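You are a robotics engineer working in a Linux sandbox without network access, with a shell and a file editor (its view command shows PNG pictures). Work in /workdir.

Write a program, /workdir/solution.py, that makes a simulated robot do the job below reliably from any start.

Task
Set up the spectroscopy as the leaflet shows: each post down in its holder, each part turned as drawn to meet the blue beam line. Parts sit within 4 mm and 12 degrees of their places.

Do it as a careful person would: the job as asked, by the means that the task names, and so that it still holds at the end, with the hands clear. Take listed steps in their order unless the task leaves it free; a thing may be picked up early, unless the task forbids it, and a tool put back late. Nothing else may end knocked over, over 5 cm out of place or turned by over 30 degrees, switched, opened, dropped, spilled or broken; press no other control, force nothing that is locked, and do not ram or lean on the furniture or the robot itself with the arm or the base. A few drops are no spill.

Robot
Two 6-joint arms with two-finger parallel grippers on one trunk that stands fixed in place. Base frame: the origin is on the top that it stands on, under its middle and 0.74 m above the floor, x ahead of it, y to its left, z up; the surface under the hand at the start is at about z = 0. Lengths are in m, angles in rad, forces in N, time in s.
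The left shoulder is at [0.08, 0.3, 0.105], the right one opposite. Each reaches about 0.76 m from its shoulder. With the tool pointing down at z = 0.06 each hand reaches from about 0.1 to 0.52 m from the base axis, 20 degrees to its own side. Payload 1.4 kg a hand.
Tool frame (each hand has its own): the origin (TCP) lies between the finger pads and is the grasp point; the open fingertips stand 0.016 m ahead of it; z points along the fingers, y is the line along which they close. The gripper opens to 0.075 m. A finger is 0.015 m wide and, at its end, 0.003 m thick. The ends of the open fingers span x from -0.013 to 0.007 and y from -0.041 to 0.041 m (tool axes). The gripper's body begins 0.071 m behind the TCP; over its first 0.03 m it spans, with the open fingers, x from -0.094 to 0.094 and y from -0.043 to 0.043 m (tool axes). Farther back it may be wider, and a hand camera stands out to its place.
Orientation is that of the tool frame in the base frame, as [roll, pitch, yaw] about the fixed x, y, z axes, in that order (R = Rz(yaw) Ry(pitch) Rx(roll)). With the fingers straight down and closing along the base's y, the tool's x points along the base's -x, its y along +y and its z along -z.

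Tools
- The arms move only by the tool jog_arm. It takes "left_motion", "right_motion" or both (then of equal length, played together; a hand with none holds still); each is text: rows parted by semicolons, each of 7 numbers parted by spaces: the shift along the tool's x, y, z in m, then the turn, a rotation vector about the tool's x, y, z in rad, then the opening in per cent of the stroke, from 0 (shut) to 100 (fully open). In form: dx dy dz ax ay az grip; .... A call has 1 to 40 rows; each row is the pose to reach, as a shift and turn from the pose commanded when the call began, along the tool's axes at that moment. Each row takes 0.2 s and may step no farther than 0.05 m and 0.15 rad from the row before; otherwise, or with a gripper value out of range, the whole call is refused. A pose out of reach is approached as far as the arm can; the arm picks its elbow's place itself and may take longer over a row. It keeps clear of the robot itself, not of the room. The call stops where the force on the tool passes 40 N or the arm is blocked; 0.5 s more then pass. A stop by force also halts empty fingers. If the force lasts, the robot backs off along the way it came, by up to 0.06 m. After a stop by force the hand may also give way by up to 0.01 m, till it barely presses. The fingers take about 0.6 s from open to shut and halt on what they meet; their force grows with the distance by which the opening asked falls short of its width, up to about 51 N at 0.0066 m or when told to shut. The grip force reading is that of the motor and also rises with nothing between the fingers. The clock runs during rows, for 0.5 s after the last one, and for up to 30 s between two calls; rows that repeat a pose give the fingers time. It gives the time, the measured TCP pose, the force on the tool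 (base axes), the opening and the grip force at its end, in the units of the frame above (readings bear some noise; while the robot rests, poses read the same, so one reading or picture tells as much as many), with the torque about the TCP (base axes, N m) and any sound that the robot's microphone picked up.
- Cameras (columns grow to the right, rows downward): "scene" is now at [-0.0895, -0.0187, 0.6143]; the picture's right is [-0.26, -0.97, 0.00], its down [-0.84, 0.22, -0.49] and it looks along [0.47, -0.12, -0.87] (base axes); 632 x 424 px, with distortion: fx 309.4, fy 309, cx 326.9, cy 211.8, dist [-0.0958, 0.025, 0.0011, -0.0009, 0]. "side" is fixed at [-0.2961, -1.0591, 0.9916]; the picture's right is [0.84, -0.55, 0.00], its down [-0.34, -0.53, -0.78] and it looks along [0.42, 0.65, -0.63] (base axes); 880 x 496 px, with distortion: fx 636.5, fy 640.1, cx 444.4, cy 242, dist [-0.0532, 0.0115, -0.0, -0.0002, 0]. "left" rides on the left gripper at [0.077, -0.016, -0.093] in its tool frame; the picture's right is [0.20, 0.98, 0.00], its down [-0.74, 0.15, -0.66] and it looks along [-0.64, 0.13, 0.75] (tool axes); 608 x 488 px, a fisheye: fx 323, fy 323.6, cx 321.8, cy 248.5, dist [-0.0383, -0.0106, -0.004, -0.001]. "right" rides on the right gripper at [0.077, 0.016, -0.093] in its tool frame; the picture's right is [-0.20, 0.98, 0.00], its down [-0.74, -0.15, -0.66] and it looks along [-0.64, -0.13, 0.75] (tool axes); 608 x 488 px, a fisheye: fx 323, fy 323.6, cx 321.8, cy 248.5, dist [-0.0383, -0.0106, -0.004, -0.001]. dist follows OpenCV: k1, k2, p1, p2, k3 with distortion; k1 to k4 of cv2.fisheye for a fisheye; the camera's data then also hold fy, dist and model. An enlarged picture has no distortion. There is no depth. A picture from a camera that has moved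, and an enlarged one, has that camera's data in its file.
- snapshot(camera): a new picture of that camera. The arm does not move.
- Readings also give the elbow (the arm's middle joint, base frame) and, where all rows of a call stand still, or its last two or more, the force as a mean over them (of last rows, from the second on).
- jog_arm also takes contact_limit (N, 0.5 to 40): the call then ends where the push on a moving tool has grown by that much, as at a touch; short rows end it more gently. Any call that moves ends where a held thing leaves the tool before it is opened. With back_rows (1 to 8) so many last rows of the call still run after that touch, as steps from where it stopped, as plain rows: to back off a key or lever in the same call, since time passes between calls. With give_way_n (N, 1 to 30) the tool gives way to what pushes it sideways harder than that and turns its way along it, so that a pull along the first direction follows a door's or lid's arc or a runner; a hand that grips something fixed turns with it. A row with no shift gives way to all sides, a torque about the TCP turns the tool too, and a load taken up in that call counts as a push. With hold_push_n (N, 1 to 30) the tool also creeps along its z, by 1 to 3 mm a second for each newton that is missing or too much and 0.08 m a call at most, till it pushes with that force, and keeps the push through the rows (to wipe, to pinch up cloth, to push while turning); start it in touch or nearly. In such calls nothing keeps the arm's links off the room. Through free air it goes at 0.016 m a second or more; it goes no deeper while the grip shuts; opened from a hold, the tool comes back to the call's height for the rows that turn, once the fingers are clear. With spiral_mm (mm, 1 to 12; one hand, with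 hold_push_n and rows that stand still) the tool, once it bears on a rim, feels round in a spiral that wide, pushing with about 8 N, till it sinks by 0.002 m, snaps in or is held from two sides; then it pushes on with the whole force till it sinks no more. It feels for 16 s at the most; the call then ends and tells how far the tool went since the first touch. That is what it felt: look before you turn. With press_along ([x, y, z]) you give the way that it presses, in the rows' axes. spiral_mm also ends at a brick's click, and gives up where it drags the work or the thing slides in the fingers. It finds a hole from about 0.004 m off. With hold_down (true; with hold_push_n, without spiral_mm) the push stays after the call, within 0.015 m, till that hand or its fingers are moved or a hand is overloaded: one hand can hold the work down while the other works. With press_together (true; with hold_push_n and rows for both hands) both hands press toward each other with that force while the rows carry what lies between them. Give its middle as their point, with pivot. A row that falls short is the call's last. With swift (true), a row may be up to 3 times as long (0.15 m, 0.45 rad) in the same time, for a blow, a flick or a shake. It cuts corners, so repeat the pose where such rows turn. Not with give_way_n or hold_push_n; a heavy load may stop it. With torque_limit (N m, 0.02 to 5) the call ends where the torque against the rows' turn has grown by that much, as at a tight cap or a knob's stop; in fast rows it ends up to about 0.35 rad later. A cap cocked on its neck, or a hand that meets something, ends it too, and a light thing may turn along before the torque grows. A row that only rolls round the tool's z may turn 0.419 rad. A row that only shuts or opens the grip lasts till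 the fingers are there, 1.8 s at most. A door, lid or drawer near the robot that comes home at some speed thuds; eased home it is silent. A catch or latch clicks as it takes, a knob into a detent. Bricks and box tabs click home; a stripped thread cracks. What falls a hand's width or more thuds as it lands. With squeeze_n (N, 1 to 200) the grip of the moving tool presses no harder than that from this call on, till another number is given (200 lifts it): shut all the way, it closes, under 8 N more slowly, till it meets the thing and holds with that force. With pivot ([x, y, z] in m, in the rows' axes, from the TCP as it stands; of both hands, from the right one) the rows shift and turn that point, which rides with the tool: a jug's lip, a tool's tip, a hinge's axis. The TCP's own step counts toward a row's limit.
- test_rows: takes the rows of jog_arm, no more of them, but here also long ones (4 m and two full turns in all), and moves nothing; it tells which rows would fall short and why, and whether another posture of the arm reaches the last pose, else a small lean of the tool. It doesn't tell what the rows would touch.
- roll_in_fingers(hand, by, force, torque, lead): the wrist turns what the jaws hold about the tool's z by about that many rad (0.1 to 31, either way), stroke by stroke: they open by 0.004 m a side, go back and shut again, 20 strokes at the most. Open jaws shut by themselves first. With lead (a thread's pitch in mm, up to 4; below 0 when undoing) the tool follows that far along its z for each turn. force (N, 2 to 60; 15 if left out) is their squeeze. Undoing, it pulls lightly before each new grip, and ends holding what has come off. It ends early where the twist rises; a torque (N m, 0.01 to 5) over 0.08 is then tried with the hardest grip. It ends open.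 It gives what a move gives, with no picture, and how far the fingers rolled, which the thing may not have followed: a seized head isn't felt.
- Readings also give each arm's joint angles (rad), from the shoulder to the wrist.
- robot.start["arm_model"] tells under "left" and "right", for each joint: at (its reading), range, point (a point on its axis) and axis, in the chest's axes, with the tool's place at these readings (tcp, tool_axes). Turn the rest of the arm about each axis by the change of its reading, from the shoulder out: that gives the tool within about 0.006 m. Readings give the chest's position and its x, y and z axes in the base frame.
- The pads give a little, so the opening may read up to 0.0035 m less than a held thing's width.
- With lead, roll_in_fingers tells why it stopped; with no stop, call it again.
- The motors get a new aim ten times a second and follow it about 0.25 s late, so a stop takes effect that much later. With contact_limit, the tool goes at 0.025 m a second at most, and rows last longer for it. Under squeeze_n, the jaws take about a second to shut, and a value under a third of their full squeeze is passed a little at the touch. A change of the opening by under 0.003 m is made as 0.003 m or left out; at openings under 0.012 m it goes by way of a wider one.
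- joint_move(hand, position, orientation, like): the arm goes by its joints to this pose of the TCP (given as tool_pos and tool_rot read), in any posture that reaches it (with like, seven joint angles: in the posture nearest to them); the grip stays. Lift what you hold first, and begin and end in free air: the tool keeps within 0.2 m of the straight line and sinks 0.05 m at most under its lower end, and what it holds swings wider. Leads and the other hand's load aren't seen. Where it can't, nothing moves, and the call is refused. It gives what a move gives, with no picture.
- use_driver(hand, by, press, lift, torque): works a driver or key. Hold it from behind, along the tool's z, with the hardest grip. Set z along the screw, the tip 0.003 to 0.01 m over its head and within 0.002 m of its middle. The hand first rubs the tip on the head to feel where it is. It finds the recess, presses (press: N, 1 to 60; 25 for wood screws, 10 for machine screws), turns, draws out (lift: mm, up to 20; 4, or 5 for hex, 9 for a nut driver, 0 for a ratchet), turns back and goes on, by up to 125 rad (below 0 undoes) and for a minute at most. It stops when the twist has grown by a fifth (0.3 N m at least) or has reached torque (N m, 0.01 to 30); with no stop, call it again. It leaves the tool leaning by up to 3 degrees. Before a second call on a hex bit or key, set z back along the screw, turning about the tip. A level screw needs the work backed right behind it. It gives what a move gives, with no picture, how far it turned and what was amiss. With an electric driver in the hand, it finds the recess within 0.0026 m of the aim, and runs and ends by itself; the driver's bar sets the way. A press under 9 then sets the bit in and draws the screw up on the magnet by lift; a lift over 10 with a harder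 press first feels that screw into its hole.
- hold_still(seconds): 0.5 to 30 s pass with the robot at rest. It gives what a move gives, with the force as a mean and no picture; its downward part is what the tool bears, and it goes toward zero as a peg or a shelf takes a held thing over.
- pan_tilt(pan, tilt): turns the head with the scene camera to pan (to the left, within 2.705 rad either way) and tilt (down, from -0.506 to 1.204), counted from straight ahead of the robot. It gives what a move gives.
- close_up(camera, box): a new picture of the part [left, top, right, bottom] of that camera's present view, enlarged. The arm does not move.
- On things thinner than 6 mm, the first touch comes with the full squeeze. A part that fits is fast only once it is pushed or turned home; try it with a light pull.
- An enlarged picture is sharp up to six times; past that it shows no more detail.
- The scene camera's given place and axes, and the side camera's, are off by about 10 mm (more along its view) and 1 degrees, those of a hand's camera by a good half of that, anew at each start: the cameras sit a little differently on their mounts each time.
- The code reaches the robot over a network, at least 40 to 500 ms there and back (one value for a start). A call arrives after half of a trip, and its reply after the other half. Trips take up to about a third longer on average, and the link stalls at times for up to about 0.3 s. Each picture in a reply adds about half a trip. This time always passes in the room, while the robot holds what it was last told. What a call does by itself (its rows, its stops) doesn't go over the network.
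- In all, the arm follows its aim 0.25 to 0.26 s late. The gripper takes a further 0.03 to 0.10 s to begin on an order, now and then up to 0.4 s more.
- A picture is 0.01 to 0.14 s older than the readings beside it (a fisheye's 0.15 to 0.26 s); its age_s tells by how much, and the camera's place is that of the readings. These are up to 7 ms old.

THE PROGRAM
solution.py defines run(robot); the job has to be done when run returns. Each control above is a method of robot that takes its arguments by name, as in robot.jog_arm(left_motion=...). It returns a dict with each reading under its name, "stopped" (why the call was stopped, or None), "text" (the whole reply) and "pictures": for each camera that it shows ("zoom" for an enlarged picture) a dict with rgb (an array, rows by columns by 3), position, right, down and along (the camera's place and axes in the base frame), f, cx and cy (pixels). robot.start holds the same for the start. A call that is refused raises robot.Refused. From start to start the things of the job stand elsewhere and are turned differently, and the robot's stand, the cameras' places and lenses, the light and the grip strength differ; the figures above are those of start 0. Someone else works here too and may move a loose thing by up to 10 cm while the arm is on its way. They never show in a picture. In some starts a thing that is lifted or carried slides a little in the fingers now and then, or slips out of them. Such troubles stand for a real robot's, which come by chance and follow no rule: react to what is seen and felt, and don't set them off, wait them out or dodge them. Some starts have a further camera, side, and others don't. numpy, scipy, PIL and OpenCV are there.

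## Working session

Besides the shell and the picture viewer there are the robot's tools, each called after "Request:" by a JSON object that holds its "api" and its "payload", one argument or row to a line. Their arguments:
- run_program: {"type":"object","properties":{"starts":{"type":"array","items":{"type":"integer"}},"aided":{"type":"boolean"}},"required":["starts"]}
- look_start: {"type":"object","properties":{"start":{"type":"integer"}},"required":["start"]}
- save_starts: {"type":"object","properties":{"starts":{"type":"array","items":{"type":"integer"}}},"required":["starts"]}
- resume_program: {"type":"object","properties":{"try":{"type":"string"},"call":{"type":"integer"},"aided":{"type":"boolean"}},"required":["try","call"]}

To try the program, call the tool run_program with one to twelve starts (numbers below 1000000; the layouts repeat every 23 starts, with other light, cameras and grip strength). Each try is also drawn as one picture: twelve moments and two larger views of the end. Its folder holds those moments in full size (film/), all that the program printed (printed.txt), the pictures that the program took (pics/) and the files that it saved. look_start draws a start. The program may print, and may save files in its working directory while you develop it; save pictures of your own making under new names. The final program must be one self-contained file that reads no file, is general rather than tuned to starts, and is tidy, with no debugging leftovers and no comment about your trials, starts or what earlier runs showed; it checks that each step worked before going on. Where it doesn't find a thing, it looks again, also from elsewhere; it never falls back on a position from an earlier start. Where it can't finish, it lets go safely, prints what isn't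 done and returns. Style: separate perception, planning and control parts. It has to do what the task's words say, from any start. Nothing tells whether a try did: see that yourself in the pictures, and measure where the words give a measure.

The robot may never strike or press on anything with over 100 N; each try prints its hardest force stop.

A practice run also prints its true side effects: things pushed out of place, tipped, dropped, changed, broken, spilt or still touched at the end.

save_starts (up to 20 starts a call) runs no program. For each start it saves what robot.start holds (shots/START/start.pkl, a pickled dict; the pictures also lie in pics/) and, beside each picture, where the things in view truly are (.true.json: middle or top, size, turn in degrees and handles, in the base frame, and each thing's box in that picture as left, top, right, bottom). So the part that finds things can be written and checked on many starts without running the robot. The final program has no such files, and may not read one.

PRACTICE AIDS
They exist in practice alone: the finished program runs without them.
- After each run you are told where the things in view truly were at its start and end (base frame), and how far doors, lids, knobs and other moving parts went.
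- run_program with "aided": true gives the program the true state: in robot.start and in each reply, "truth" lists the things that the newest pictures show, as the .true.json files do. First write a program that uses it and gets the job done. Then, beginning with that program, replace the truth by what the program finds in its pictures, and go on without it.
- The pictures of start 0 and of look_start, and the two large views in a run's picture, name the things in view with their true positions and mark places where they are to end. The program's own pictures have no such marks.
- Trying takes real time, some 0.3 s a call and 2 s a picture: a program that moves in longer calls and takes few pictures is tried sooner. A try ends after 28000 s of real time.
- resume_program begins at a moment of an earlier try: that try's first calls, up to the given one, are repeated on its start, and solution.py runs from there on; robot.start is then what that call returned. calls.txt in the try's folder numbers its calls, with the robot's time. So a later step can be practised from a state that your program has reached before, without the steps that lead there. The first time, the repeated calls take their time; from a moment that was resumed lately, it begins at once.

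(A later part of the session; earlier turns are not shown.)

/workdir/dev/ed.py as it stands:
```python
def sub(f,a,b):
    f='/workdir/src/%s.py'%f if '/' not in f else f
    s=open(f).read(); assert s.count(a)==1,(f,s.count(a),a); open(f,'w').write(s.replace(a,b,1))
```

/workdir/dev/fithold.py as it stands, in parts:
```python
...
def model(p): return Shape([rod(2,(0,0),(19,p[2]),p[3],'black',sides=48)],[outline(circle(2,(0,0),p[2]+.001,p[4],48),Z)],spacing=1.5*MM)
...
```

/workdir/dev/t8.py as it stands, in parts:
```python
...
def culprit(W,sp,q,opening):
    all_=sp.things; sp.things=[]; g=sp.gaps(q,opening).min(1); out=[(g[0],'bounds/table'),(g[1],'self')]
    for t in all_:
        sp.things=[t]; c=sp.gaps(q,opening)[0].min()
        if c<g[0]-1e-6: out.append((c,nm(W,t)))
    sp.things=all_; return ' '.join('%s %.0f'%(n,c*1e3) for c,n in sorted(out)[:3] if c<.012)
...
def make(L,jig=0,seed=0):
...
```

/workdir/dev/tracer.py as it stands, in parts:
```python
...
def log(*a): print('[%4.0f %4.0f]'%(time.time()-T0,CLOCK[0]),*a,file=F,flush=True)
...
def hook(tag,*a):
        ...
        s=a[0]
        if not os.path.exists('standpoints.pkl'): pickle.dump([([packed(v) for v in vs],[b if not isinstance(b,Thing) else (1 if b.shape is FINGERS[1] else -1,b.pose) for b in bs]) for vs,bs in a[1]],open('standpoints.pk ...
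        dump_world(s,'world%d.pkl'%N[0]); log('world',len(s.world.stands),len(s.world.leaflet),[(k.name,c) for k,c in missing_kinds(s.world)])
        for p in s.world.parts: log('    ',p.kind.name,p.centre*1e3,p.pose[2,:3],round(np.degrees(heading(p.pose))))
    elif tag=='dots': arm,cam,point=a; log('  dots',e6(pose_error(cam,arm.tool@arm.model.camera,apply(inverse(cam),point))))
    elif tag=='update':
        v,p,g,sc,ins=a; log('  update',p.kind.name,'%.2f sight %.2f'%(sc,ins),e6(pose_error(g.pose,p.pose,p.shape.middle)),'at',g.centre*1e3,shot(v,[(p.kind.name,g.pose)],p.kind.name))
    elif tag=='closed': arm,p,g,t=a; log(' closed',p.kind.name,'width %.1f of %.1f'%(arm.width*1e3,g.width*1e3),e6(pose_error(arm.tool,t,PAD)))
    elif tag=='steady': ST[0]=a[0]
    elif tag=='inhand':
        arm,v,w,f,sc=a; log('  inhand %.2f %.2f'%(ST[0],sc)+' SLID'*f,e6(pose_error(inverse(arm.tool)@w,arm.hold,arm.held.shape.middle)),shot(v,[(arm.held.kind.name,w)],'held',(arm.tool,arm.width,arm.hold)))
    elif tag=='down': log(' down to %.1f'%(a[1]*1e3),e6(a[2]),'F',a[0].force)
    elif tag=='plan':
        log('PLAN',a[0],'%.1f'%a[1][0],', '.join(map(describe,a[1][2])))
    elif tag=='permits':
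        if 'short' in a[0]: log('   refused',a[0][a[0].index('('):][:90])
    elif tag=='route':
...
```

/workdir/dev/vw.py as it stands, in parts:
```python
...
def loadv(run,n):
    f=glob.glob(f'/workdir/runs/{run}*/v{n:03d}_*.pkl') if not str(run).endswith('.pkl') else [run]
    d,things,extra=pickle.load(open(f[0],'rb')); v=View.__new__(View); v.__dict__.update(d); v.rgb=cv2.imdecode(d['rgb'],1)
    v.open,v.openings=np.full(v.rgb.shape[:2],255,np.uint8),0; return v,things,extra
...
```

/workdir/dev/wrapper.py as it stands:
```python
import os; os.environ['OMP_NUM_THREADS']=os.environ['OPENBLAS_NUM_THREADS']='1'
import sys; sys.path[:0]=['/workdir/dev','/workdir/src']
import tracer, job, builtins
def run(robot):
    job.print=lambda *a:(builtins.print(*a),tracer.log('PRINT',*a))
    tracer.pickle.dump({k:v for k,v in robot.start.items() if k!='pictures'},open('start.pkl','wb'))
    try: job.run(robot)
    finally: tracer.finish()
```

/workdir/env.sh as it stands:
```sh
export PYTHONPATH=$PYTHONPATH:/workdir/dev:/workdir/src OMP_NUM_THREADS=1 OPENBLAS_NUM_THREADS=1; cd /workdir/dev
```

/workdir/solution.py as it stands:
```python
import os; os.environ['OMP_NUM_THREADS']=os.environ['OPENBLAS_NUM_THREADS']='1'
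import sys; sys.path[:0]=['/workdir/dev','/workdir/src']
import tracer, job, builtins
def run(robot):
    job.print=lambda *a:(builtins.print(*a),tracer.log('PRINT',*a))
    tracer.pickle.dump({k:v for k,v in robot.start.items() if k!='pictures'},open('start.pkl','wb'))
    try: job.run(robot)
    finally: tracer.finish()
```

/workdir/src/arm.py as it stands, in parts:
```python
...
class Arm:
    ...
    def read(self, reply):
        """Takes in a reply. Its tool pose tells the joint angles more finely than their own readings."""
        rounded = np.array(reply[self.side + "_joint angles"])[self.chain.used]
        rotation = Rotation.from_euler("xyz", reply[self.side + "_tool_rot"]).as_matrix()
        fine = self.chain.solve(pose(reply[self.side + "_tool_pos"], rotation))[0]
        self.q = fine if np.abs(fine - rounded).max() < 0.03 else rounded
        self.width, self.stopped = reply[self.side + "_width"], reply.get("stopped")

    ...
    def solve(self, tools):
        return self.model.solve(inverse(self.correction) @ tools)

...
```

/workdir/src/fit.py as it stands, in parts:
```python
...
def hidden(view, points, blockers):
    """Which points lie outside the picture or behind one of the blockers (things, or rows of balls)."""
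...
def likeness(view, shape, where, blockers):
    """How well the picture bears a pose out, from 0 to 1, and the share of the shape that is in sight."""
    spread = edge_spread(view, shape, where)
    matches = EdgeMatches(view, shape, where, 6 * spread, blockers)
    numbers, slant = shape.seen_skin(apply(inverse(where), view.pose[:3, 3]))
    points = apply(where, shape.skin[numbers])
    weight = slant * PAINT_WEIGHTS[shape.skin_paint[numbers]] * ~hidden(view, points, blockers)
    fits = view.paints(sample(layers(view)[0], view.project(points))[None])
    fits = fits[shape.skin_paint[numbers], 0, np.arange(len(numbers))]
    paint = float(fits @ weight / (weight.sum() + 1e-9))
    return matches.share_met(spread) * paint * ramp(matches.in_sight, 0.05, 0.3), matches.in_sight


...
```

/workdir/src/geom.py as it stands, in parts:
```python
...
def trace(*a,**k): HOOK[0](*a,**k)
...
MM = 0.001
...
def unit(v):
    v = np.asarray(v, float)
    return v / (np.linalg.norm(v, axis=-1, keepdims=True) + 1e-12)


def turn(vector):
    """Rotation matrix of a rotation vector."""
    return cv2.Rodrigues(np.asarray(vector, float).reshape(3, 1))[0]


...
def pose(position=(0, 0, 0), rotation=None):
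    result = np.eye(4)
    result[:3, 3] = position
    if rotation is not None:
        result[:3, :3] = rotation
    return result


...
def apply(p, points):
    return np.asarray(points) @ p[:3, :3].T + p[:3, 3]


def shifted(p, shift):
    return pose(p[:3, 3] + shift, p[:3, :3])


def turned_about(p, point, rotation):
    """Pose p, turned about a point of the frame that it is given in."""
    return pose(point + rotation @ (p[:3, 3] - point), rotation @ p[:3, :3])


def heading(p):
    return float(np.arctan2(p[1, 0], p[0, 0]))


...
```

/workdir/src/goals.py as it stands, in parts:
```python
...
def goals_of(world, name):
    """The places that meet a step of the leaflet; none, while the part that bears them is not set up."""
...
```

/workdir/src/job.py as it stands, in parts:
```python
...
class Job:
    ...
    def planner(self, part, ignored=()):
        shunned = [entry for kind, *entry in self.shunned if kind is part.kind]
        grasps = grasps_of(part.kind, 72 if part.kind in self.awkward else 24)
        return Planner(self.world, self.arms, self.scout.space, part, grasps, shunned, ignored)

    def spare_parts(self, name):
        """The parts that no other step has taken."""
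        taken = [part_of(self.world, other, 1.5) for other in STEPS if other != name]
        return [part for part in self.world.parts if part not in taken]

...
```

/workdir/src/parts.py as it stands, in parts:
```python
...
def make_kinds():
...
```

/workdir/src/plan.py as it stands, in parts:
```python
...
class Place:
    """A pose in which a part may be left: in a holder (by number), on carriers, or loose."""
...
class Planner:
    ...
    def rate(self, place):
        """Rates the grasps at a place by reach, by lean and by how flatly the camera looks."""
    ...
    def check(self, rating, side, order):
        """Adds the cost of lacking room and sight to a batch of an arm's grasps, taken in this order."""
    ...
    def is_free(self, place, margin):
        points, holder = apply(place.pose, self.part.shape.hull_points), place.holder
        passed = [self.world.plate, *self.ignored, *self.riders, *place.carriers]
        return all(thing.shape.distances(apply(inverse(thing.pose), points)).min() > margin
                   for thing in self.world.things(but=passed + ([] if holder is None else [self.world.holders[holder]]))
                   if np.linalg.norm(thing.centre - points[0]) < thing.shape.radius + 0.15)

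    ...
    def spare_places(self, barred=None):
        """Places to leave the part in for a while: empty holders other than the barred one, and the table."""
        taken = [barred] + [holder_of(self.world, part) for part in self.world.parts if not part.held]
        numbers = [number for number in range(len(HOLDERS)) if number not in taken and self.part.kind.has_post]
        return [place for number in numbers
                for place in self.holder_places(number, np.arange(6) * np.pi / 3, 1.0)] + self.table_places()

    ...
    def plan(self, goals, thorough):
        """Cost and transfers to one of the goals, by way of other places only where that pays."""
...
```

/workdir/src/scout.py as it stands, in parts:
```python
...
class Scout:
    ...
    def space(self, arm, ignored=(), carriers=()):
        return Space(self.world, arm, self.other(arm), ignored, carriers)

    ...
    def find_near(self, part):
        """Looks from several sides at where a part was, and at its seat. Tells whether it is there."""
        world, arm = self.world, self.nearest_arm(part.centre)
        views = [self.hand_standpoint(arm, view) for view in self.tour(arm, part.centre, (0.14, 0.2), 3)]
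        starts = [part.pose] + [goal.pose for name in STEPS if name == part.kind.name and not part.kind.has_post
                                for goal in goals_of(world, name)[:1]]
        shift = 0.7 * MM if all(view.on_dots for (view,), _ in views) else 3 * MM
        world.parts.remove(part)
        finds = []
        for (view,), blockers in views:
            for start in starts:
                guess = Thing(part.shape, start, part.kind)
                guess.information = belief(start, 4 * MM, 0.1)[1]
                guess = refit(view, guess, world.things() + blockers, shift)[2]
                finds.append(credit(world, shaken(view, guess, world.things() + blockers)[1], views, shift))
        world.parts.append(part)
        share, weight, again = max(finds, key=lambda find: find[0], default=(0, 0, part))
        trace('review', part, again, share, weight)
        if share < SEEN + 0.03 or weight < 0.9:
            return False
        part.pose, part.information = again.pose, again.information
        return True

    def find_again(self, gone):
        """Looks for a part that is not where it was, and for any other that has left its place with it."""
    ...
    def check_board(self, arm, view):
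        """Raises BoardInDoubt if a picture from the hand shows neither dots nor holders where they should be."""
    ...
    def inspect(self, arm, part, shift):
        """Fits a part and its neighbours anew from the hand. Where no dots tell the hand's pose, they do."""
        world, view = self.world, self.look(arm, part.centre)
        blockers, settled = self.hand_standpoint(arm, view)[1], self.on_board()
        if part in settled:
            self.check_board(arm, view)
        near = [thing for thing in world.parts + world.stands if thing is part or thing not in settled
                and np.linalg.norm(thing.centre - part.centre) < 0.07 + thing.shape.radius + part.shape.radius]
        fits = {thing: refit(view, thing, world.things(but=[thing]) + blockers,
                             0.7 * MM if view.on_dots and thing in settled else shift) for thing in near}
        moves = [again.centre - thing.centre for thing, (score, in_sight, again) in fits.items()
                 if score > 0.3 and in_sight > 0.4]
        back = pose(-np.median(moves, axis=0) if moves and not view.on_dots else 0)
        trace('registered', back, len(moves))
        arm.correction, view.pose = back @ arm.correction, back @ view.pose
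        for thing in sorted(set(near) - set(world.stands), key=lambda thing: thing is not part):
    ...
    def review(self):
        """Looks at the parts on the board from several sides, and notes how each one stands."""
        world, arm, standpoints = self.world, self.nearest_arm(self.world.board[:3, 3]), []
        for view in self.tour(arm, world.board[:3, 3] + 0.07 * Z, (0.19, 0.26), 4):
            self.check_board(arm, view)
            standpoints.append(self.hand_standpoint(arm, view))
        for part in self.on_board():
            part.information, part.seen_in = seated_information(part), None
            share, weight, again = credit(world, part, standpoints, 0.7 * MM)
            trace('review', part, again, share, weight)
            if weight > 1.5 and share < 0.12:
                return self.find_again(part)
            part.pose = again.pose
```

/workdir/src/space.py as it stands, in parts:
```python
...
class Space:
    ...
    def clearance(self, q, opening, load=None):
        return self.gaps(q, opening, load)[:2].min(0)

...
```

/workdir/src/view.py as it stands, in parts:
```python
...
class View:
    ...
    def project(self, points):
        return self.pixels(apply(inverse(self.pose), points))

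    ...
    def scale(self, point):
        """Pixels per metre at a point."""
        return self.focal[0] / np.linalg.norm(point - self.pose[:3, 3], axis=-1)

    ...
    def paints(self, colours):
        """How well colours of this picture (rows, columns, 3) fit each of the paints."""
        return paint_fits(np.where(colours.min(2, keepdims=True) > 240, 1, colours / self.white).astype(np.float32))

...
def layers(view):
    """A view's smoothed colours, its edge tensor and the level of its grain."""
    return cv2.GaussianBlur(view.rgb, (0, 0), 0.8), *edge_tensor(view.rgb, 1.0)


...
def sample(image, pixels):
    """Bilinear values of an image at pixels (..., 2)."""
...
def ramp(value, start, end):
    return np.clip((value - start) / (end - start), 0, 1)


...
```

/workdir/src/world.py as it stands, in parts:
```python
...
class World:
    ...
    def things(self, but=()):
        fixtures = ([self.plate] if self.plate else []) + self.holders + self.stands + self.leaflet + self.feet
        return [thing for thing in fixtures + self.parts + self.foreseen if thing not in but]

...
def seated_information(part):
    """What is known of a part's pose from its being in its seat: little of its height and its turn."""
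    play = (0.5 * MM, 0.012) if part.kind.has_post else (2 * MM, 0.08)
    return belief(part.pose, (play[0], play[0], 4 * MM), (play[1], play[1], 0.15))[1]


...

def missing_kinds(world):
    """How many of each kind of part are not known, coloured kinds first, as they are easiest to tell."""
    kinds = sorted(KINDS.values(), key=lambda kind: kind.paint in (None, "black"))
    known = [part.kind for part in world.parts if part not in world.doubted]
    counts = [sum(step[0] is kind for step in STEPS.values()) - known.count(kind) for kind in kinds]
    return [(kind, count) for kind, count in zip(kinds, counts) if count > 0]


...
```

View /workdir/pics/a.png

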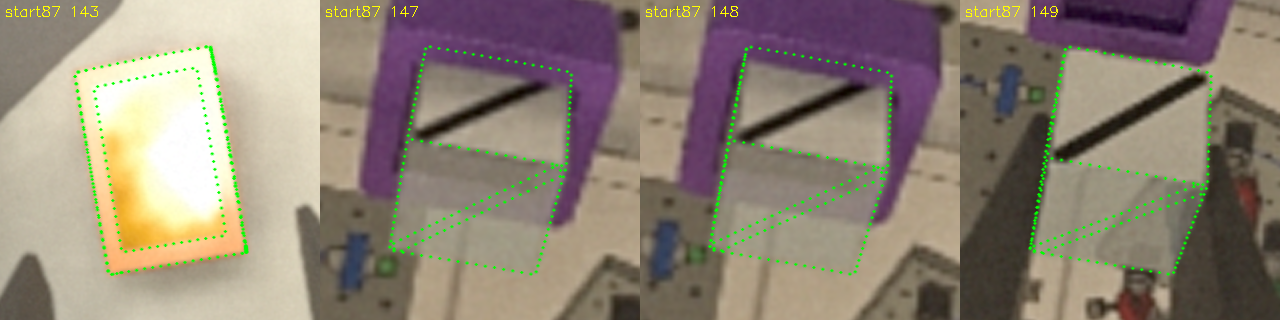

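```bash
cd /workdir; . ./env.sh; ls ../runs/024_start87/v*_cube.pkl | sed 's/.*\/v//;s/_.*//' | tr '\n' ' '; echo; grep -n -v "   mv\|  dots\|  holders\|  registered" ../runs/024_start87/log.txt | grep " cube [0-9.\[w]\|PRINT\|SLID" | cut -c1-150 | awk 'NR<=44'; cat vm.py
```

```text
067 068 092 093 094 100 147 148 151 152 153 154 157 158 159 162 163 164 165 171 
26:[  83   10]   cand cube 0 0.45 0.36 w1.0 [ 101.9 -107.5   10.1]
27:[  83   10]   cand cube 0 0.20 0.16 w1.0 [ 326.2 -163.3   10.1]
28:[  83   10]   cand cube 0 0.18 0.15 w0.9 [472.6 114.1  31.1]
67:[ 171  120]   cand cube 0 0.45 0.29 w1.3 [ 101.9 -107.5   10.1]
68:[ 171  120]   cand cube 0 0.20 0.10 w2.1 [ 326.2 -163.3   10.1]
69:[ 172  120]   cand cube 0 0.18 0.10 w3.6 [472.6 114.1  31.1]
77:[ 182  120]   cand cube 1 0.46 0.31 w1.3 [ 102.  -107.3    9.9]
78:[ 182  120]   cand cube 1 0.40 0.35 w0.8 [679.   83.7  10.2]
83:[ 202  157]   cand cube 0 0.14 0.10 w1.4 [565.1 509.9  10.2]
84:[ 203  157]   cand cube 1 0.23 0.16 w0.9 [576.2 510.1  10. ]
85:[ 203  157]   cand cube 1 0.19 0.13 w0.8 [590.7 510.1  10. ]
86:[ 204  157]   cand cube 2 0.19 0.11 w1.7 [544.3 509.4  12.4]
87:[ 204  157]   cand cube 2 0.19 0.13 w0.8 [588.5 510.3  12. ]
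88:[ 204  157]   cand cube 2 0.14 0.13 w1.6 [568.5 511.4  17.4]
93:[ 216  177]   cand cube 0 0.15 0.11 w2.5 [432.6 633.4   9.9]
94:[ 216  177]   cand cube 1 0.36 0.22 w1.5 [442.9 715.3  10.9]
95:[ 217  177]   cand cube 1 0.23 0.12 w2.7 [438.4 633.2  10.1]
96:[ 218  177]   cand cube 2 0.42 0.24 w1.7 [442.5 713.5  15.1]
97:[ 218  177]   cand cube 2 0.17 0.12 w3.2 [437.9 628.3  11.6]
98:[ 219  177]   cand cube 2 0.26 0.14 w2.9 [438.1 627.5  14.7]
99:[ 219  177]   cand cube 2 0.17 0.11 w3.4 [453.5 641.3  16.2]
105:[ 233  208]   cand cube 0 0.42 0.33 w2.3 [ 100.4 -108.6   10.3]
125:[ 259  249]      cube [ 101.8 -107.5   10.3] [0. 0. 1.] 42
287:[ 482  521] PRINT the mirror lies differently than planned for
317:[ 533  576] PRINT the cell is not where it was
333:[ 563  615]      cube [ 101.  -108.9   12.1] [-0.  0.  1.] 42
348:[ 578  636] PRINT the hand was stopped on its way to the mirror
548:[ 914  982] PLAN cube 8.0 L w20/36/36 lean 30/29 goal
551:[ 919  990]   update cube 0.54 sight 1.00 [0. 0. 0.] [-0.   0.  -0.2] at [ 101.  -108.9   12.1] v067_cube
554:[ 922  994]   update cube 0.60 sight 0.98 [0. 0. 0.] [ 0.2  0.3 -0.1] at [ 101.  -108.9   12.1] v068_cube
559:[ 926 1004]  closed cube width 19.5 of 20.0 [ 0.9 -0.3  0.6] [ 0.1 -0.  -0. ]
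564:[ 938 1014]   inhand 0.50 0.53 SLID [ 2.2 -0.3 -1.5] [ 0.2  6.  -0.8] v070_held
568:[ 942 1018]   inhand 0.44 0.49 SLID [ 1.4 -0.1 -0.7] [ 0.3  3.8 -0.7] v072_held
577:[ 957 1032]   inhand 0.38 0.44 SLID [ 1.9 -0.2 -1.5] [ 0.3  3.4 -0.8] v074_held
586:[ 973 1046]   inhand 0.30 0.33 SLID [ 7.1  0.  -7.1] [0.  0.2 0.3] v076_held
624:[1060 1105]   inhand 0.23 0.30 SLID [-5.6 -0.9  4.9] [-0.6  2.9 -0.4] v084_held
664:[1156 1168]   update cube 0.42 sight 0.92 [ 0.6 -1.1  5.4] [ 4.2  1.  -1.8] at [444.8 211.3 106.2] v092_cube
672:[1173 1189]   review cube 0.25 w2.6 [-0.8  1.5 -4.9] [  6.5  12.9 161.3]
673:[1173 1189] PLAN cube 6.4 L w20/36/36 lean 19/14 goal
676:[1178 1199]   update cube 0.32 sight 0.75 [ 0.2 -0.1  0.8] [ 0.1 -0.1 -0.2] at [444.3 212.7 102.2] v093_cube
679:[1181 1202]   update cube 0.33 sight 0.75 [ 0.  0. -0.] [ 0.1 -0.  -0.2] at [444.3 212.7 102.2] v094_cube
686:[1190 1217]  closed cube width 19.5 of 20.0 [ 0.1  0.5 -2.2] [ 0.1 -0.   0.1]
696:[1203 1230]   inhand 0.40 0.42 SLID [ 0.  -0.  -0.1] [-0.2 -2.6  0.3] v098_held
707:[1217 1244]   update cube 0.26 sight 0.74 [-1.1  0.5  0.8] [ 0.4  0.8 -0.2] at [442.4 212.5 101.6] v100_cube
"""python vm.py run:n run:n ... crops from several runs"""
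from vw import *
import os
ims=[]
for a in sys.argv[1:]:
    r,ns=a.split(':')
    for n in map(int,ns.split(',')):
        v,t,e=loadv(r,n); ims.append(crop(v,[(KINDS[k].shape,w) for k,w in t],size=int(os.environ.get('SIZE',320)),pad=float(os.environ.get('PAD',1.4)),gain=float(os.environ.get('GAIN',1.3)),text='%s %d'%(r[-7:],n)))
mont(ims,'/workdir/pics/a.png',min(4,len(ims)))
```

```bash
cd /workdir; . ./env.sh; SIZE=260 python vm.py 024_start87:68,69,76,84,91,92,93,100,154,162,165,171; grep -n -v "   mv\|  dots\|  holders\|  registered" ../runs/024_start87/log.txt | awk -F: '$1>1093' | grep " cube [0-9.\[w]\|PRINT\|SLID" | cut -c1-150 | head -30
```

```text
1107:[1855 2053]   update cube 0.24 sight 1.00 [-0.7  2.4 -2.3] [-0.7 -0.8  0.3] at [179.3 -47.6   7.8] v151_cube
1108:[1855 2053] PLAN cube 5.4 L w20/36/36 lean 14/15 goal
1111:[1859 2060]   update cube 0.20 sight 1.00 [-3.6 -0.4 -0.6] [-0.1 -0.3 -0.2] at [175.8 -48.    7.2] v152_cube
1112:[1859 2060] PRINT the cube is not where it was
1114:[1878 2066]   cand cube 0 0.42 0.34 w1.0 [181.7 -47.3  10.1]
1115:[1878 2066]   cand cube 0 0.24 0.21 w0.8 [679.3  83.8  10.2]
1116:[1878 2066]   cand cube 0 0.22 0.19 w0.8 [704.   83.8  10.2]
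1117:[1880 2066]   cand cube 1 0.70 0.56 w1.0 [181.6 -47.3  10.1]
1118:[1881 2066]   cand cube 1 0.41 0.34 w0.7 [679.4  83.7  10.1]
1122:[1895 2104]   cand cube 0 0.30 0.28 w2.5 [181.9 -48.5  10.1]
1123:[1895 2104]   cand cube 0 0.17 0.25 w0.4 [270.8 112.1  10.5]
1124:[1896 2104]   cand cube 0 0.27 0.29 w2.5 [182.7 -49.   10.1]
1125:[1896 2104]   cand cube 1 0.53 0.50 w2.5 [181.9 -48.6  10.1]
1138:[1896 2104]      cube [181.6 -47.3  10.1] [-0. -0. -1.] -44
1139:[1901 2104] PLAN cube 28.2 R w20/36/36 lean 0/0 table, R w20/36/36 lean 44/45 table, R w20/36/36 lean 44/45 table, L w20/36/36 lean 15/15 goal
1140:[1905 2104] PLAN cube 28.2 R w20/36/36 lean 0/0 table, R w20/36/36 lean 44/45 table, R w20/36/36 lean 44/45 table, L w20/36/36 lean 15/15 goal
1143:[1913 2121]   update cube 0.48 sight 1.00 [-2.3  0.6 -0. ] [-0.1  0.1 -1. ] at [179.3 -46.7  10.1] v153_cube
1146:[1916 2125]   update cube 0.49 sight 1.00 [-1.   0.4 -0.2] [-0.4 -0.1 -0.4] at [178.3 -46.3   9.9] v154_cube
1151:[1922 2134]  closed cube width 19.5 of 20.0 [-0.6 -1.   0.2] [0.1 0.1 0. ]
1166:[1945 2160]   update cube 0.57 sight 1.00 [-1.6  0.9 -0.1] [-0.9  1.5 -0.4] at [178.4 -49.1  10. ] v157_cube
1167:[1946 2160] PLAN cube 22.7 R w20/36/36 lean 43/45 table, R w20/36/36 lean 44/45 table, L w20/36/36 lean 15/15 goal
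1170:[1951 2168]   update cube 0.60 sight 1.00 [-1.5  0.3  0. ] [-0.3 -1.1 -0.3] at [176.9 -48.7  10. ] v158_cube
1173:[1953 2172]   update cube 0.53 sight 1.00 [ 0.5  0.8 -0.5] [ 0.3 -0.9 -0.2] at [177.4 -47.9   9.5] v159_cube
1177:[1958 2180]  closed cube width 19.5 of 20.0 [0.3 1.  0.2] [-0.1  0.2  0.3]
1182:[1972 2194]   inhand 0.64 0.66 SLID [ 0.2  0.2 -0.6] [-0.6  1.2 -0.1] v161_held
1195:[1990 2215]   update cube 0.61 sight 1.00 [-2.4  1.4  0.1] [-3.   0.5 -0.3] at [ 237.6 -128.6   10.1] v162_cube
1196:[1991 2215] PLAN cube 14.0 L w20/36/36 lean 46/45 table, L w20/36/36 lean 15/15 goal
1201:[2002 2232]   update cube 0.22 sight 1.00 [-0.7  2.   0.6] [0.3 0.2 0.1] at [ 236.9 -126.6   10.6] v163_cube
1202:[2002 2232] PRINT the cube is not where it was
1204:[2023 2240]   cand cube 0 0.58 0.47 w1.0 [ 241.2 -127.1   10. ]
```

View /workdir/pics/a.png

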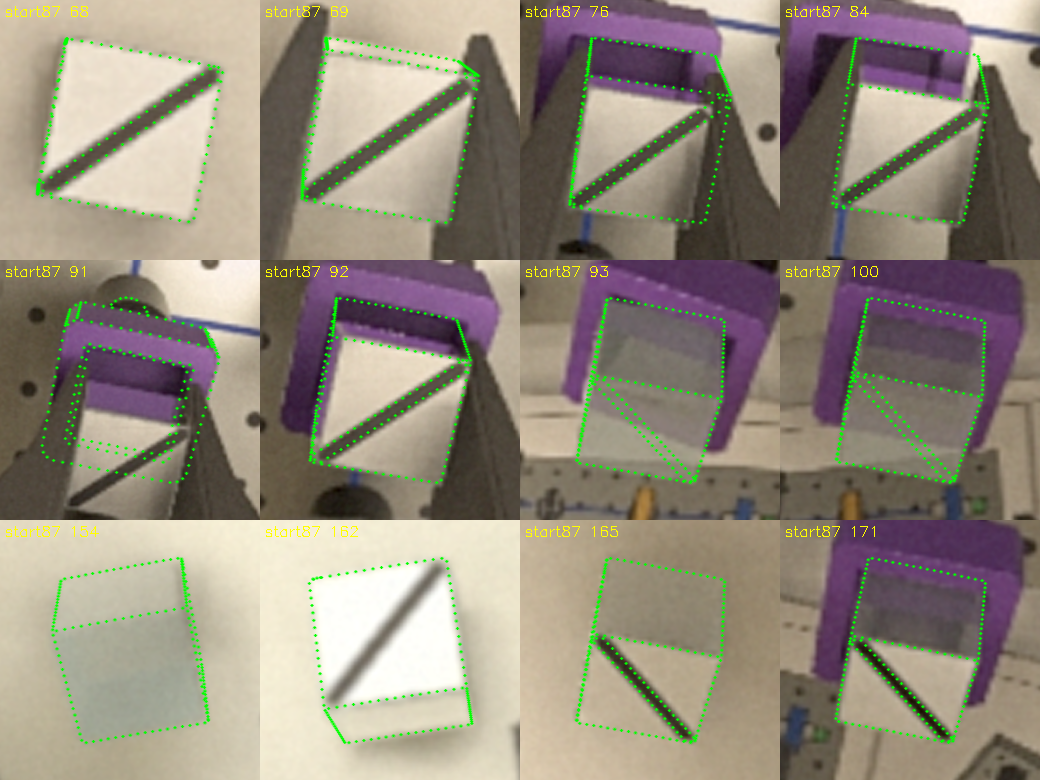

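```bash
cd /workdir; . ./env.sh; sed -n '/    def white/,/def coarse(/p;/^def paint_fits/,$p' ../src/view.py; sed -n '/^def loadv/,/^$/p' vw.py; cat > /tmp/e5.py <<'E'
from ed import sub
sub('world','''def refit(view, part, blockers, shift):''','''def line_contrast(view, where, blockers):
    """How dark the picture is along the line on the cube's top, against its flanks; None if that is not in sight."""
    points = apply(where, np.array([[(along + aside, aside - along, 20) for along in np.linspace(-6, 6, 13)]
                                    for aside in (-2.8, 2.8, -1, -0.5, 0, 0.5, 1)]) * MM)
    seen = ~hidden(view, points.reshape(-1, 3), blockers).reshape(7, -1).any(0)
    slant = unit(view.pose[:3, 3] - points[4, 6]) @ where[:3, 2]
    if seen.sum() < 6 or slant < 0.3 or slant * view.scale(points[4, 6]) < 800:
        return None
    light = sample(view.rgb, view.project(points[:, seen])).sum(-1) + 1.0
    return np.median(1 - light[2:].min(0) / light[:2].min(0))


def refit(view, part, blockers, shift):''')
sub('parts','''KINDS = make_kinds()
''','''KINDS = make_kinds()
# The turns of the cube about its middle that put its line on each diagonal of each face.
CUBE_TURNS = [turned_about(np.eye(4), 10 * MM * Z, turn(face * np.pi / 2) @ turn(Z * diagonal * np.pi / 2))
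              for face in (0 * X, X, -X, Y, -Y, 2 * X) for diagonal in (0, 1)]
''')
E
python /tmp/e5.py; cat > x8.py <<'E'
from vw import *
from world import *
import glob,os
own,oth=[],[]
for f in sorted(glob.glob('/workdir/runs/02[234]_*/v*_cube.pkl')):
    r,n=f.split('/')[-2],int(f.split('/')[-1][1:4]); v,t,e=loadv(r,n); w=t[0][1]
    c=[line_contrast(v,w@T,[]) for T in CUBE_TURNS]; o=max([x for x in c[1:] if x is not None],default=0); s=likeness(v,KINDS['cube'].shape,w,[])[0]
    if c[0] is None or c[0]<0.35 or o>0.12: print(r,n,'score %.2f'%s,'own',c[0] and round(c[0],2),'other %.2f'%o)
    else: own.append(c[0]); oth.append(o)
print(len(own),np.percentile(own,[0,10,50]),np.percentile(oth,[50,90,100]))
E
python x8.py
```

```text
    def white(self):
        """The colour of the table's top."""
        width, height = self.size
        grid = np.mgrid[4:width:8, 4:height:8].reshape(2, -1).T
        spots = self.on_level(grid, 0.0)
        on_table = (np.abs(spots[:, 0] - 0.33) < 0.33) & (np.abs(spots[:, 1]) < 0.7)
        colours = sample(layers(self)[0], grid[on_table] if on_table.sum() > 300 else grid) + 1.0
        bright = colours[colours.min(1) >= 0.45 * np.percentile(colours.min(1), 90)]
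        unclipped = bright[bright.max(1) < 248] if (bright.max(1) < 248).mean() > 0.05 else bright
        tint = np.median(unclipped / unclipped.mean(1, keepdims=True), axis=0)
        return tint * np.percentile((colours / tint).max(1), 90)

    def paints(self, colours):
        """How well colours of this picture (rows, columns, 3) fit each of the paints."""
        return paint_fits(np.where(colours.min(2, keepdims=True) > 240, 1, colours / self.white).astype(np.float32))

    def coarse(self, factor):
def paint_fits(colours):
    """How well balanced colours (rows, columns, 3) fit each of the paints, from 0 to 1."""
    hue, saturation, value = cv2.split(cv2.cvtColor(colours, cv2.COLOR_RGB2HSV))
    vivid = ramp(saturation, 0.25, 0.45) * ramp(saturation * value, 0.06, 0.12)
    dark = ramp(value, 0.48, 0.36) * (1 - vivid)
    plain = (1 - dark) * (1 - vivid)
    fits = dict(grey=plain, steel=1 - vivid - 0.5 * dark, glass=plain, black=dark)
    for paint, (low, high) in dict(red=(-20, 5), orange=(13, 40), gold=(30, 55), green=(105, 160),
                                   blue=(200, 235), purple=(255, 295)).items():
        off = np.abs(wrap(hue - (low + high) / 2, 360)) - (high - low) / 2
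        fits[paint] = vivid * ramp(off, 7, 0)
    return np.stack([fits[paint] for paint in PAINTS])
def loadv(run,n):
    f=glob.glob(f'/workdir/runs/{run}*/v{n:03d}_*.pkl') if not str(run).endswith('.pkl') else [run]
    d,things,extra=pickle.load(open(f[0],'rb')); v=View.__new__(View); v.__dict__.update(d); v.rgb=cv2.imdecode(d['rgb'],1)
    v.open,v.openings=np.full(v.rgb.shape[:2],255,np.uint8),0; return v,things,extra
def loadw(run):
    d=pickle.load(open(sorted(glob.glob(f'/workdir/runs/{run}*/world*.pkl'),key=lambda f:int(f.split('world')[-1][:-4]))[0],'rb')); W=World([np.array([.06,.3,0]),np.array([.06,-.3,0])]); W.put_board(d['board'])
    W.stands=[Thing(STANDS[k],p) for k,p in d['stands']]; W.leaflet=[Thing(LEAFLET,p) for p in d['leaflet']]; W.parts=[Thing(KINDS[k].shape,p,KINDS[k]) for k,p in d['parts']]; W.trodden=[p.centre[:2] for p in W.parts]; W.models=d['models']; return W
def crop(v,things,size=420,pad=1.25,extra=(),gain=1.0,text=''):
    sh,w=things[0]; px=v.project(apply(w,sh.corners)); m=(px.min(0)+px.max(0))/2; h=np.ptp(px,axis=0).max()/2*pad; s=size/(2*h)
    A=np.array([[s,0,-s*(m[0]-h)],[0,s,-s*(m[1]-h)]]); im=cv2.warpAffine(v.rgb[...,::-1],A,(size,size),flags=cv2.INTER_CUBIC); im=np.clip(255*(im/255.)**(1/gain),0,255).astype(np.uint8)
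    for k,(sh,w) in enumerate(list(things)+list(extra)):
        n,_=sh.seen_edges(apply(inverse(w),v.pose[:3,3]))
        for p in v.project(apply(w,sh.edge[n]))@A[:,:2].T+A[:,2]: cv2.circle(im,tuple(np.clip(p*8,-1e5,1e5).round().astype(int).tolist()),7,[(0,255,0),(255,255,0),(255,0,255)][min(k,2)],-1,cv2.LINE_AA,3)
    cv2.putText(im,text,(4,16),0,.5,(0,255,255),1); return im
if __name__=='__main__':
    import os
    ims=[]
    for n in map(int,sys.argv[2:]):
        v,t,e=loadv(sys.argv[1],n); ims.append(crop(v,[(KINDS[k].shape,w) for k,w in t],pad=float(os.environ.get('PAD',1.3)),gain=float(os.environ.get('GAIN',1.3)),text=str(n)))
    mont(ims,'/workdir/pics/a.png',min(3,len(ims)))
022_start73 51 score 0.61 own None other 0.00
022_start73 52 score 0.48 own None other -0.02
022_start73 110 score 0.32 own None other 0.02
022_start75 5 score 0.57 own None other 0.00
022_start75 76 score 0.38 own None other 0.00
022_start75 77 score 0.46 own None other -0.01
022_start75 87 score 0.12 own None other 0.06
023_start114 250 score 0.27 own None other -0.04
023_start78 73 score 0.54 own None other -0.01
023_start78 88 score 0.02 own None other 0.22
023_start79 87 score 0.54 own None other -0.02
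023_start79 88 score 0.53 own None other -0.01
023_start79 104 score 0.20 own None other -0.00
024_start87 93 score 0.28 own -0.08 other -0.02
024_start87 94 score 0.29 own -0.07 other -0.01
024_start87 100 score 0.18 own -0.03 other 0.01
024_start87 147 score 0.19 own -0.05 other 0.87
024_start87 148 score 0.20 own -0.02 other 0.88
024_start87 151 score 0.24 own 0.0 other 0.82
024_start87 152 score 0.20 own 0.0 other 0.01
024_start87 153 score 0.48 own None other 0.00
024_start87 154 score 0.49 own None other 0.00
024_start87 157 score 0.57 own None other 0.02
024_start87 158 score 0.60 own None other 0.74
024_start87 159 score 0.53 own None other 0.77
024_start87 162 score 0.61 own None other 0.65
024_start87 163 score 0.22 own 0.0 other -0.03
83 [0.67 0.71 0.8 ] [0.   0.02 0.07]
```

```bash
cd /workdir; . ./env.sh; cat > /tmp/e6.py <<'E'
from ed import sub
s=open('/workdir/src/world.py').read(); a=s.index('def line_contrast'); b=s.index('def refit(')
open('/workdir/src/world.py','w').write(s[:a]+s[b:])
sub('world','''def missing_kinds(world):''','''def line_evidence(view, where, blockers):
    """Above 0 if a picture shows the black line on the cube's top, below 0 if it shows none; 0 if it can't tell."""
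    points = apply(where, np.array([[(along + aside, aside - along, 20) for along in np.linspace(-6, 6, 13)]
                                    for aside in (-2.8, 2.8, -1, -0.5, 0, 0.5, 1)]) * MM)
    seen = ~hidden(view, points.reshape(-1, 3), blockers).reshape(7, -1).any(0)
    slant = unit(view.pose[:3, 3] - points[4, 6]) @ where[:3, 2]
    if seen.sum() < 6 or slant < 0.3 or slant * view.scale(points[4, 6]) < 800:
        return 0.0
    light = sample(view.rgb, view.project(points[:, seen])).sum(-1) + 1.0
    return np.median(1 - light[2:].min(0) / light[:2].min(0)) - 0.25


def set_line_right(world, part, standpoints, shift):
    """If the part is the cube, which may have tumbled, finds the face and the diagonal that its line is on."""
    if part.kind.name != "cube":
        return
    merits = 0.12 * np.eye(len(CUBE_TURNS))[0]
    for (view,), blockers in standpoints:
        blockers = world.things(but=[part]) + blockers
        score, _, again = refit(view, part, blockers, shift)
        merits += [line_evidence(view, again.pose @ other, blockers) * (score > 0.15) for other in CUBE_TURNS]
    trace('line', merits)
    part.pose = part.pose @ CUBE_TURNS[np.argmax(merits)]


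def missing_kinds(world):''')
sub('scout','''        part.pose, part.information = again.pose, again.information
        return True
''','''        part.pose, part.information = again.pose, again.information
        set_line_right(world, part, views, shift)
        return True
''')
sub('scout','''        if part in settled:
            self.check_board(arm, view)
''','''        if part in settled:
            self.check_board(arm, view)
        set_line_right(world, part, [([view], blockers)], shift)
''')
sub('scout','''            part.information, part.seen_in = seated_information(part), None
''','''            part.information, part.seen_in = seated_information(part), None
            set_line_right(world, part, standpoints, 0.7 * MM)
''')
sub('fit','''    fits = view.paints(sample(layers(view)[0], view.project(points))[None])
    fits = fits[shape.skin_paint[numbers], 0, np.arange(len(numbers))]
    paint = float(fits @ weight / (weight.sum() + 1e-9))
''','''    colours = sample(layers(view)[0], view.project(points))
    fits = view.paints(colours[None])[shape.skin_paint[numbers], 0, np.arange(len(numbers))]
    glaring = (colours > 235).sum(1) > 1
    paint = float(np.maximum(fits, 0.6 * glaring) @ weight / (weight.sum() + 1e-9))
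''')
sub('/workdir/dev/tracer.py',"    elif tag=='steady'","    elif tag=='line': log('  line',np.argmax(a[0]),np.round(a[0]*100).astype(int))\n    elif tag=='steady'")
E
python /tmp/e6.py; python -c "
from vw import *
v,t,e=loadv('024_start87',143); print(likeness(v,KINDS['jacket'].shape,t[0][1],[]))
for r,n in (('022_start73',51),('022_start73',110),('022_start75',76),('023_start79',87),('023_start79',104),('023_start114',250)):
    v,t,e=loadv(r,n); w=t[0][1]; print(r,n,w[2,:3].round(2),(unit(v.pose[:3,3]-w[:3,3])@w[:3,2]).round(2),v.scale(w[:3,3]).round())
"; WHY=1 JIG=9 SEED=1 python t8.py 0 > /tmp/a.txt & WHY=1 JIG=9 SEED=2 python t8.py 17; wait; cat /tmp/a.txt
```

```text
(np.float64(0.4097962124130505), np.float64(0.994590469231195))
022_start73 51 [-0.01 -0.01  1.  ] 0.42 1982.0
022_start73 110 [-0.02  0.04  1.  ] 0.34 1980.0
022_start75 76 [-0.01  0.    1.  ] 0.39 1836.0
023_start79 87 [-0.01  0.    1.  ] 0.46 1953.0
023_start79 104 [ 0.01 -0.08  1.  ] 0.4 1967.0
023_start114 250 [-0.    0.01  1.  ] 0.47 1975.0
L 17 seed 2 transfers 17 67s UNDONE ['collimator'] mirr* mirr* mirr crad cube mirr* mirr mirr* mirr* mirr dete cube cell iris wave* wave jack
    collimator [194.33 116.67  46.01] 151.0 [0. 0. 1.]
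       left 34 [-0.13 -0.23 -0.97] m [0.39 0.27 0.31] c [25. 25. 25.] 
       left 34 [-0.13 -0.23 -0.97] m [0.39 0.25 0.29] c [25. 25. 25.] 
       left 34 [-0.25 -0.44 -0.87] m [0.37 0.27 0.34] c [25. 25. 25.] 
     goal
       right 34 [ 0.26  0.02 -0.97] m [0.2  0.08 0.09] c [ 2. 14. 18.] self 2
L 0 seed 1 transfers 15 114s UNDONE ['iris'] mirr crad cube mirr* mirr mirr* mirr* mirr dete* dete cube cell wave coll jack
    iris [ 128.76 -311.06   47.7 ] 89.0 [0.1  0.02 0.99]
       right 12 [ 0.    0.78 -0.63] m [0.21 0.05 0.06] c [ 1. 12. -1.] self -1
       left 10 [-0.03 -0.93 -0.36] m [0.86 0.79 0.86] c [-3.  5.  0.] self -3 collimator -1 plate 6
       left 10 [-0.03 -0.81 -0.59] m [0.87 0.85 0.78] c [-4.  3. -4.] self -4 collimator 9
     goal
       right 34 [ 0.25  0.06 -0.97] m [0.48 0.34 0.32] c [25. 25. 25.] 
```

```bash
cd /workdir; . ./env.sh; cat > /tmp/e7.py <<'E'
from ed import sub
sub('world','slant * view.scale(points[4, 6]) < 800','slant * view.scale(points[4, 6]) < 600')
sub('plan','''                costs[(room < TIGHT) | (own < 0)] = np.inf
''','''                costs += 14 * ramp(room, TIGHT, MM) + 14 * ramp(own, 0, -6 * MM)
                costs[(room < MM) | (own < -6 * MM)] = np.inf
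''')
E
python /tmp/e7.py; sed -i 's/line_contrast(v,w@T,\[\])/(lambda x: x+.25 if x else None)(line_evidence(v,w@T,[]))/' x8.py; python x8.py | grep -v start87; (JIG=9 SEED=1 SHOW=14 python t8.py 0 > /tmp/a.txt & SHOW=14 JIG=9 SEED=2 python t8.py 17; wait; cat /tmp/a.txt)
```

```text
022_start73 52 score 0.48 own None other -0.02
022_start73 110 score 0.32 own None other 0.02
022_start75 5 score 0.57 own None other 0.00
022_start75 76 score 0.38 own None other 0.00
022_start75 77 score 0.46 own None other -0.01
022_start75 87 score 0.12 own None other 0.06
023_start78 73 score 0.54 own None other -0.01
023_start78 88 score 0.02 own None other 0.22
023_start79 88 score 0.53 own None other -0.01
023_start79 104 score 0.20 own None other -0.00
86 [0.43 0.71 0.8 ] [0.   0.02 0.07]
L 17 seed 2 transfers 17 67s UNDONE ['collimator'] mirr* mirr* mirr crad cube mirr* mirr mirr* mirr* mirr dete cube cell iris wave* wave jack
L 0 seed 1 transfers 16 9s  mirr crad cube mirr* mirr mirr* mirr* mirr dete* dete cube cell wave coll jack iris
   iris 18.0 R w12/20 lean 50/45 goal
```

```bash
cd /workdir; . ./env.sh; cat > x9.py <<'E'
from t8 import *
J=make(17,9,2); W=J.world
for name in STEPS:
    if name=='collimator': break
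    g=goals_of(W,name)[0]; p=[p for p in J.spare_parts(name) if p.kind is STEPS[name][0]][0]; p.pose=g.pose
p=[p for p in W.parts if p.kind.name=='collimator'][0]; g=goals_of(W,'collimator')[0]; print(g.pose[:3,3],np.degrees(heading(g.pose)))
J.awkward.add(p.kind); P=J.planner(p); print('free',P.is_free(g,MM))
R=P.rate(g)
for side in (0,1):
    print(side,np.isfinite(R.costs[:,side]).sum(1))
    while (~R.checked[side]&np.isfinite(R.costs[0,side])).any(): P.check(R,side,np.arange(len(P.grasps)))
    print(np.isfinite(R.costs[:,side]).sum(1))
    for n in np.argsort(R.costs[0,side])[:4]: print('  ',n,int(P.widths[n]*1e3),R.costs[:,side,n],(g.pose@P.tools[n])[:3,2])
print(J.plan('collimator'))
E
python x9.py
```

```text
[ 0.18 -0.28  0.03] -85.25265771244226
free True
0 [40 34]
[6 2]
   354 11 [5.04  inf] [ 0.05 -0.57 -0.82]
   353 11 [5.7 inf] [ 0.05 -0.57 -0.82]
   355 11 [5.99  inf] [ 0.05 -0.57 -0.82]
   352 11 [7.35 8.73] [ 0.05 -0.64 -0.77]
1 [20 19]
[13 12]
   59 34 [4.82 4.89] [ 0.09  0.01 -1.  ]
   63 34 [5.44 5.44] [ 0.17  0.01 -0.98]
   62 34 [5.46 5.46] [ 0.17  0.01 -0.98]
   64 34 [6.12 6.12] [ 0.17  0.01 -0.98]
(inf, None, [])
```

```bash
cd /workdir; . ./env.sh; cat >> x9.py <<'E'
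R=P.start
for side in (0,1):
    while (~R.checked[side]&np.isfinite(R.costs[0,side])).any(): P.check(R,side,np.arange(len(P.grasps)))
    print('source',side,np.isfinite(R.costs[:,side]).sum(1))
    for n in np.argsort(R.costs[1,side])[:3]: print('  ',n,int(P.widths[n]*1e3),R.costs[:,side,n],(p.pose@P.tools[n])[:3,2])
for n in (59,63,352):
  for a in J.arms:
    T=p.pose@P.tools[n]; q,m=a.model.solve(np.array([T,T@pose(-Z*BACK),shifted(T,Z*.03)])); sp=J.scout.space(a,[p]); print(n,a.side,m,q[0],sp.clearance(q,P.widths[n]+.008)*1e3,culprit(W,sp,q,P.widths[n]+.008))
print(J.arms[0].chain.limits.T)
S=P.spare_places(g.holder); print(len(S),[(np.round(s.pose[:3,3]*1e3).tolist(),s.pose[2,:3].round(1).tolist()) for s in S][::8])
E
python x9.py | tail -22
```

```text
   59 34 [4.82 4.89] [ 0.09  0.01 -1.  ]
   63 34 [5.44 5.44] [ 0.17  0.01 -0.98]
   62 34 [5.46 5.46] [ 0.17  0.01 -0.98]
   64 34 [6.12 6.12] [ 0.17  0.01 -0.98]
(inf, None, [])
source 0 [167 167]
   56 34 [0. 0.] [-0. -0. -1.]
   171 34 [0. 0.] [-0. -0. -1.]
   53 34 [0.01 0.01] [ 0.04  0.08 -1.  ]
source 1 [49 49]
   162 34 [0.27 0.27] [ 0.12  0.23 -0.97]
   159 34 [0.55 0.55] [ 0.16  0.3  -0.94]
   165 34 [0.67 0.67] [ 0.08  0.15 -0.99]
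59 left [0.38 0.23 0.26] [ 1.02 -0.12  2.07  1.15  1.46 -1.08] [25. 25. 25.] 
59 right [-0.9  -0.91 -0.9 ] [ 1.24  0.57  1.21  1.48  1.52 -2.96] [25. 25. 25.] 
63 left [0.39 0.24 0.27] [ 0.96 -0.16  2.08  1.14  1.38 -1.13] [25. 25. 25.] 
63 right [-0.91 -0.92 -0.91] [ 1.23  0.68  1.02  1.66  1.5  -2.97] [25. 25. 25.] 
352 left [-0.9  -0.92 -0.9 ] [ 0.8   0.37  1.59  1.87  1.35 -2.96] [25. 25. 25.] 
352 right [ 0.05 -0.15 -0.09] [ 1.01  0.67  1.09  1.49  0.84 -1.63] [25. 25. 25.] 
[[-2.58 -1.54  0.03 -1.54  0.03 -2.06]
 [ 3.02  2.06  3.05  1.54  3.11  2.06]]
40 [([205.0, 114.0, 6.0], [1.0, 0.0, 0.2]), ([205.0, 14.0, 6.0], [1.0, 0.0, 0.2]), ([285.0, 194.0, 6.0], [1.0, 0.0, 0.2]), ([265.0, -406.0, 6.0], [1.0, 0.0, 0.2]), ([425.0, 174.0, 6.0], [1.0, 0.0, 0.2])]
```

```bash
cd /workdir; . ./env.sh; cat > /tmp/e8.py <<'E'
from ed import sub
sub('plan','''        """Places on the table, with the part lying as it does or, by a quarter turn at most, nearer to its usual way."""
''','''        """Places on the table, with the part lying as it does or, by a quarter turn at most, nearer to its usual way.

        To lay down a part that stands on its post is costly, and to balance it on its post is the last resort."""
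''')
sub('plan','''        chosen = [rest for k, rest in enumerate(chosen)''','''        chosen += [np.eye(3)] * (kind.has_post and kind.stands)
        chosen = [rest for k, rest in enumerate(chosen)''')
sub('plan','''        places = [Place(where, 6.0 if kind.has_post and up[2] > 0.9 else 1.5) for where in poses]
''','''        places = [Place(where, 1.5 + kind.has_post * (10.0 if where[2, 2] > 0.9 else 4.5 * (up[2] > 0.9)))
                  for where in poses]
''')
E
python /tmp/e8.py; SHOW=12 JIG=9 SEED=2 python t8.py 17; (JIG=9 SEED="5 6 7" python t8.py $(seq 0 10) > /tmp/a.txt 2>&1 &  JIG=9 SEED="5 6 7" python t8.py $(seq 12 22) > /tmp/b.txt 2>&1; wait); cat /tmp/a.txt /tmp/b.txt | grep -v "^L.*s  " | cut -c1-160; cat /tmp/a.txt /tmp/b.txt | grep -c "^L"; cp -r /workdir/src /workdir/src_bak10; cmp /workdir/solution.py wrapper.py
```

```text
L 17 seed 2 transfers 19 12s  mirr* mirr* mirr crad cube mirr* mirr mirr* mirr* mirr dete cube cell iris wave* wave jack coll* coll
66
```

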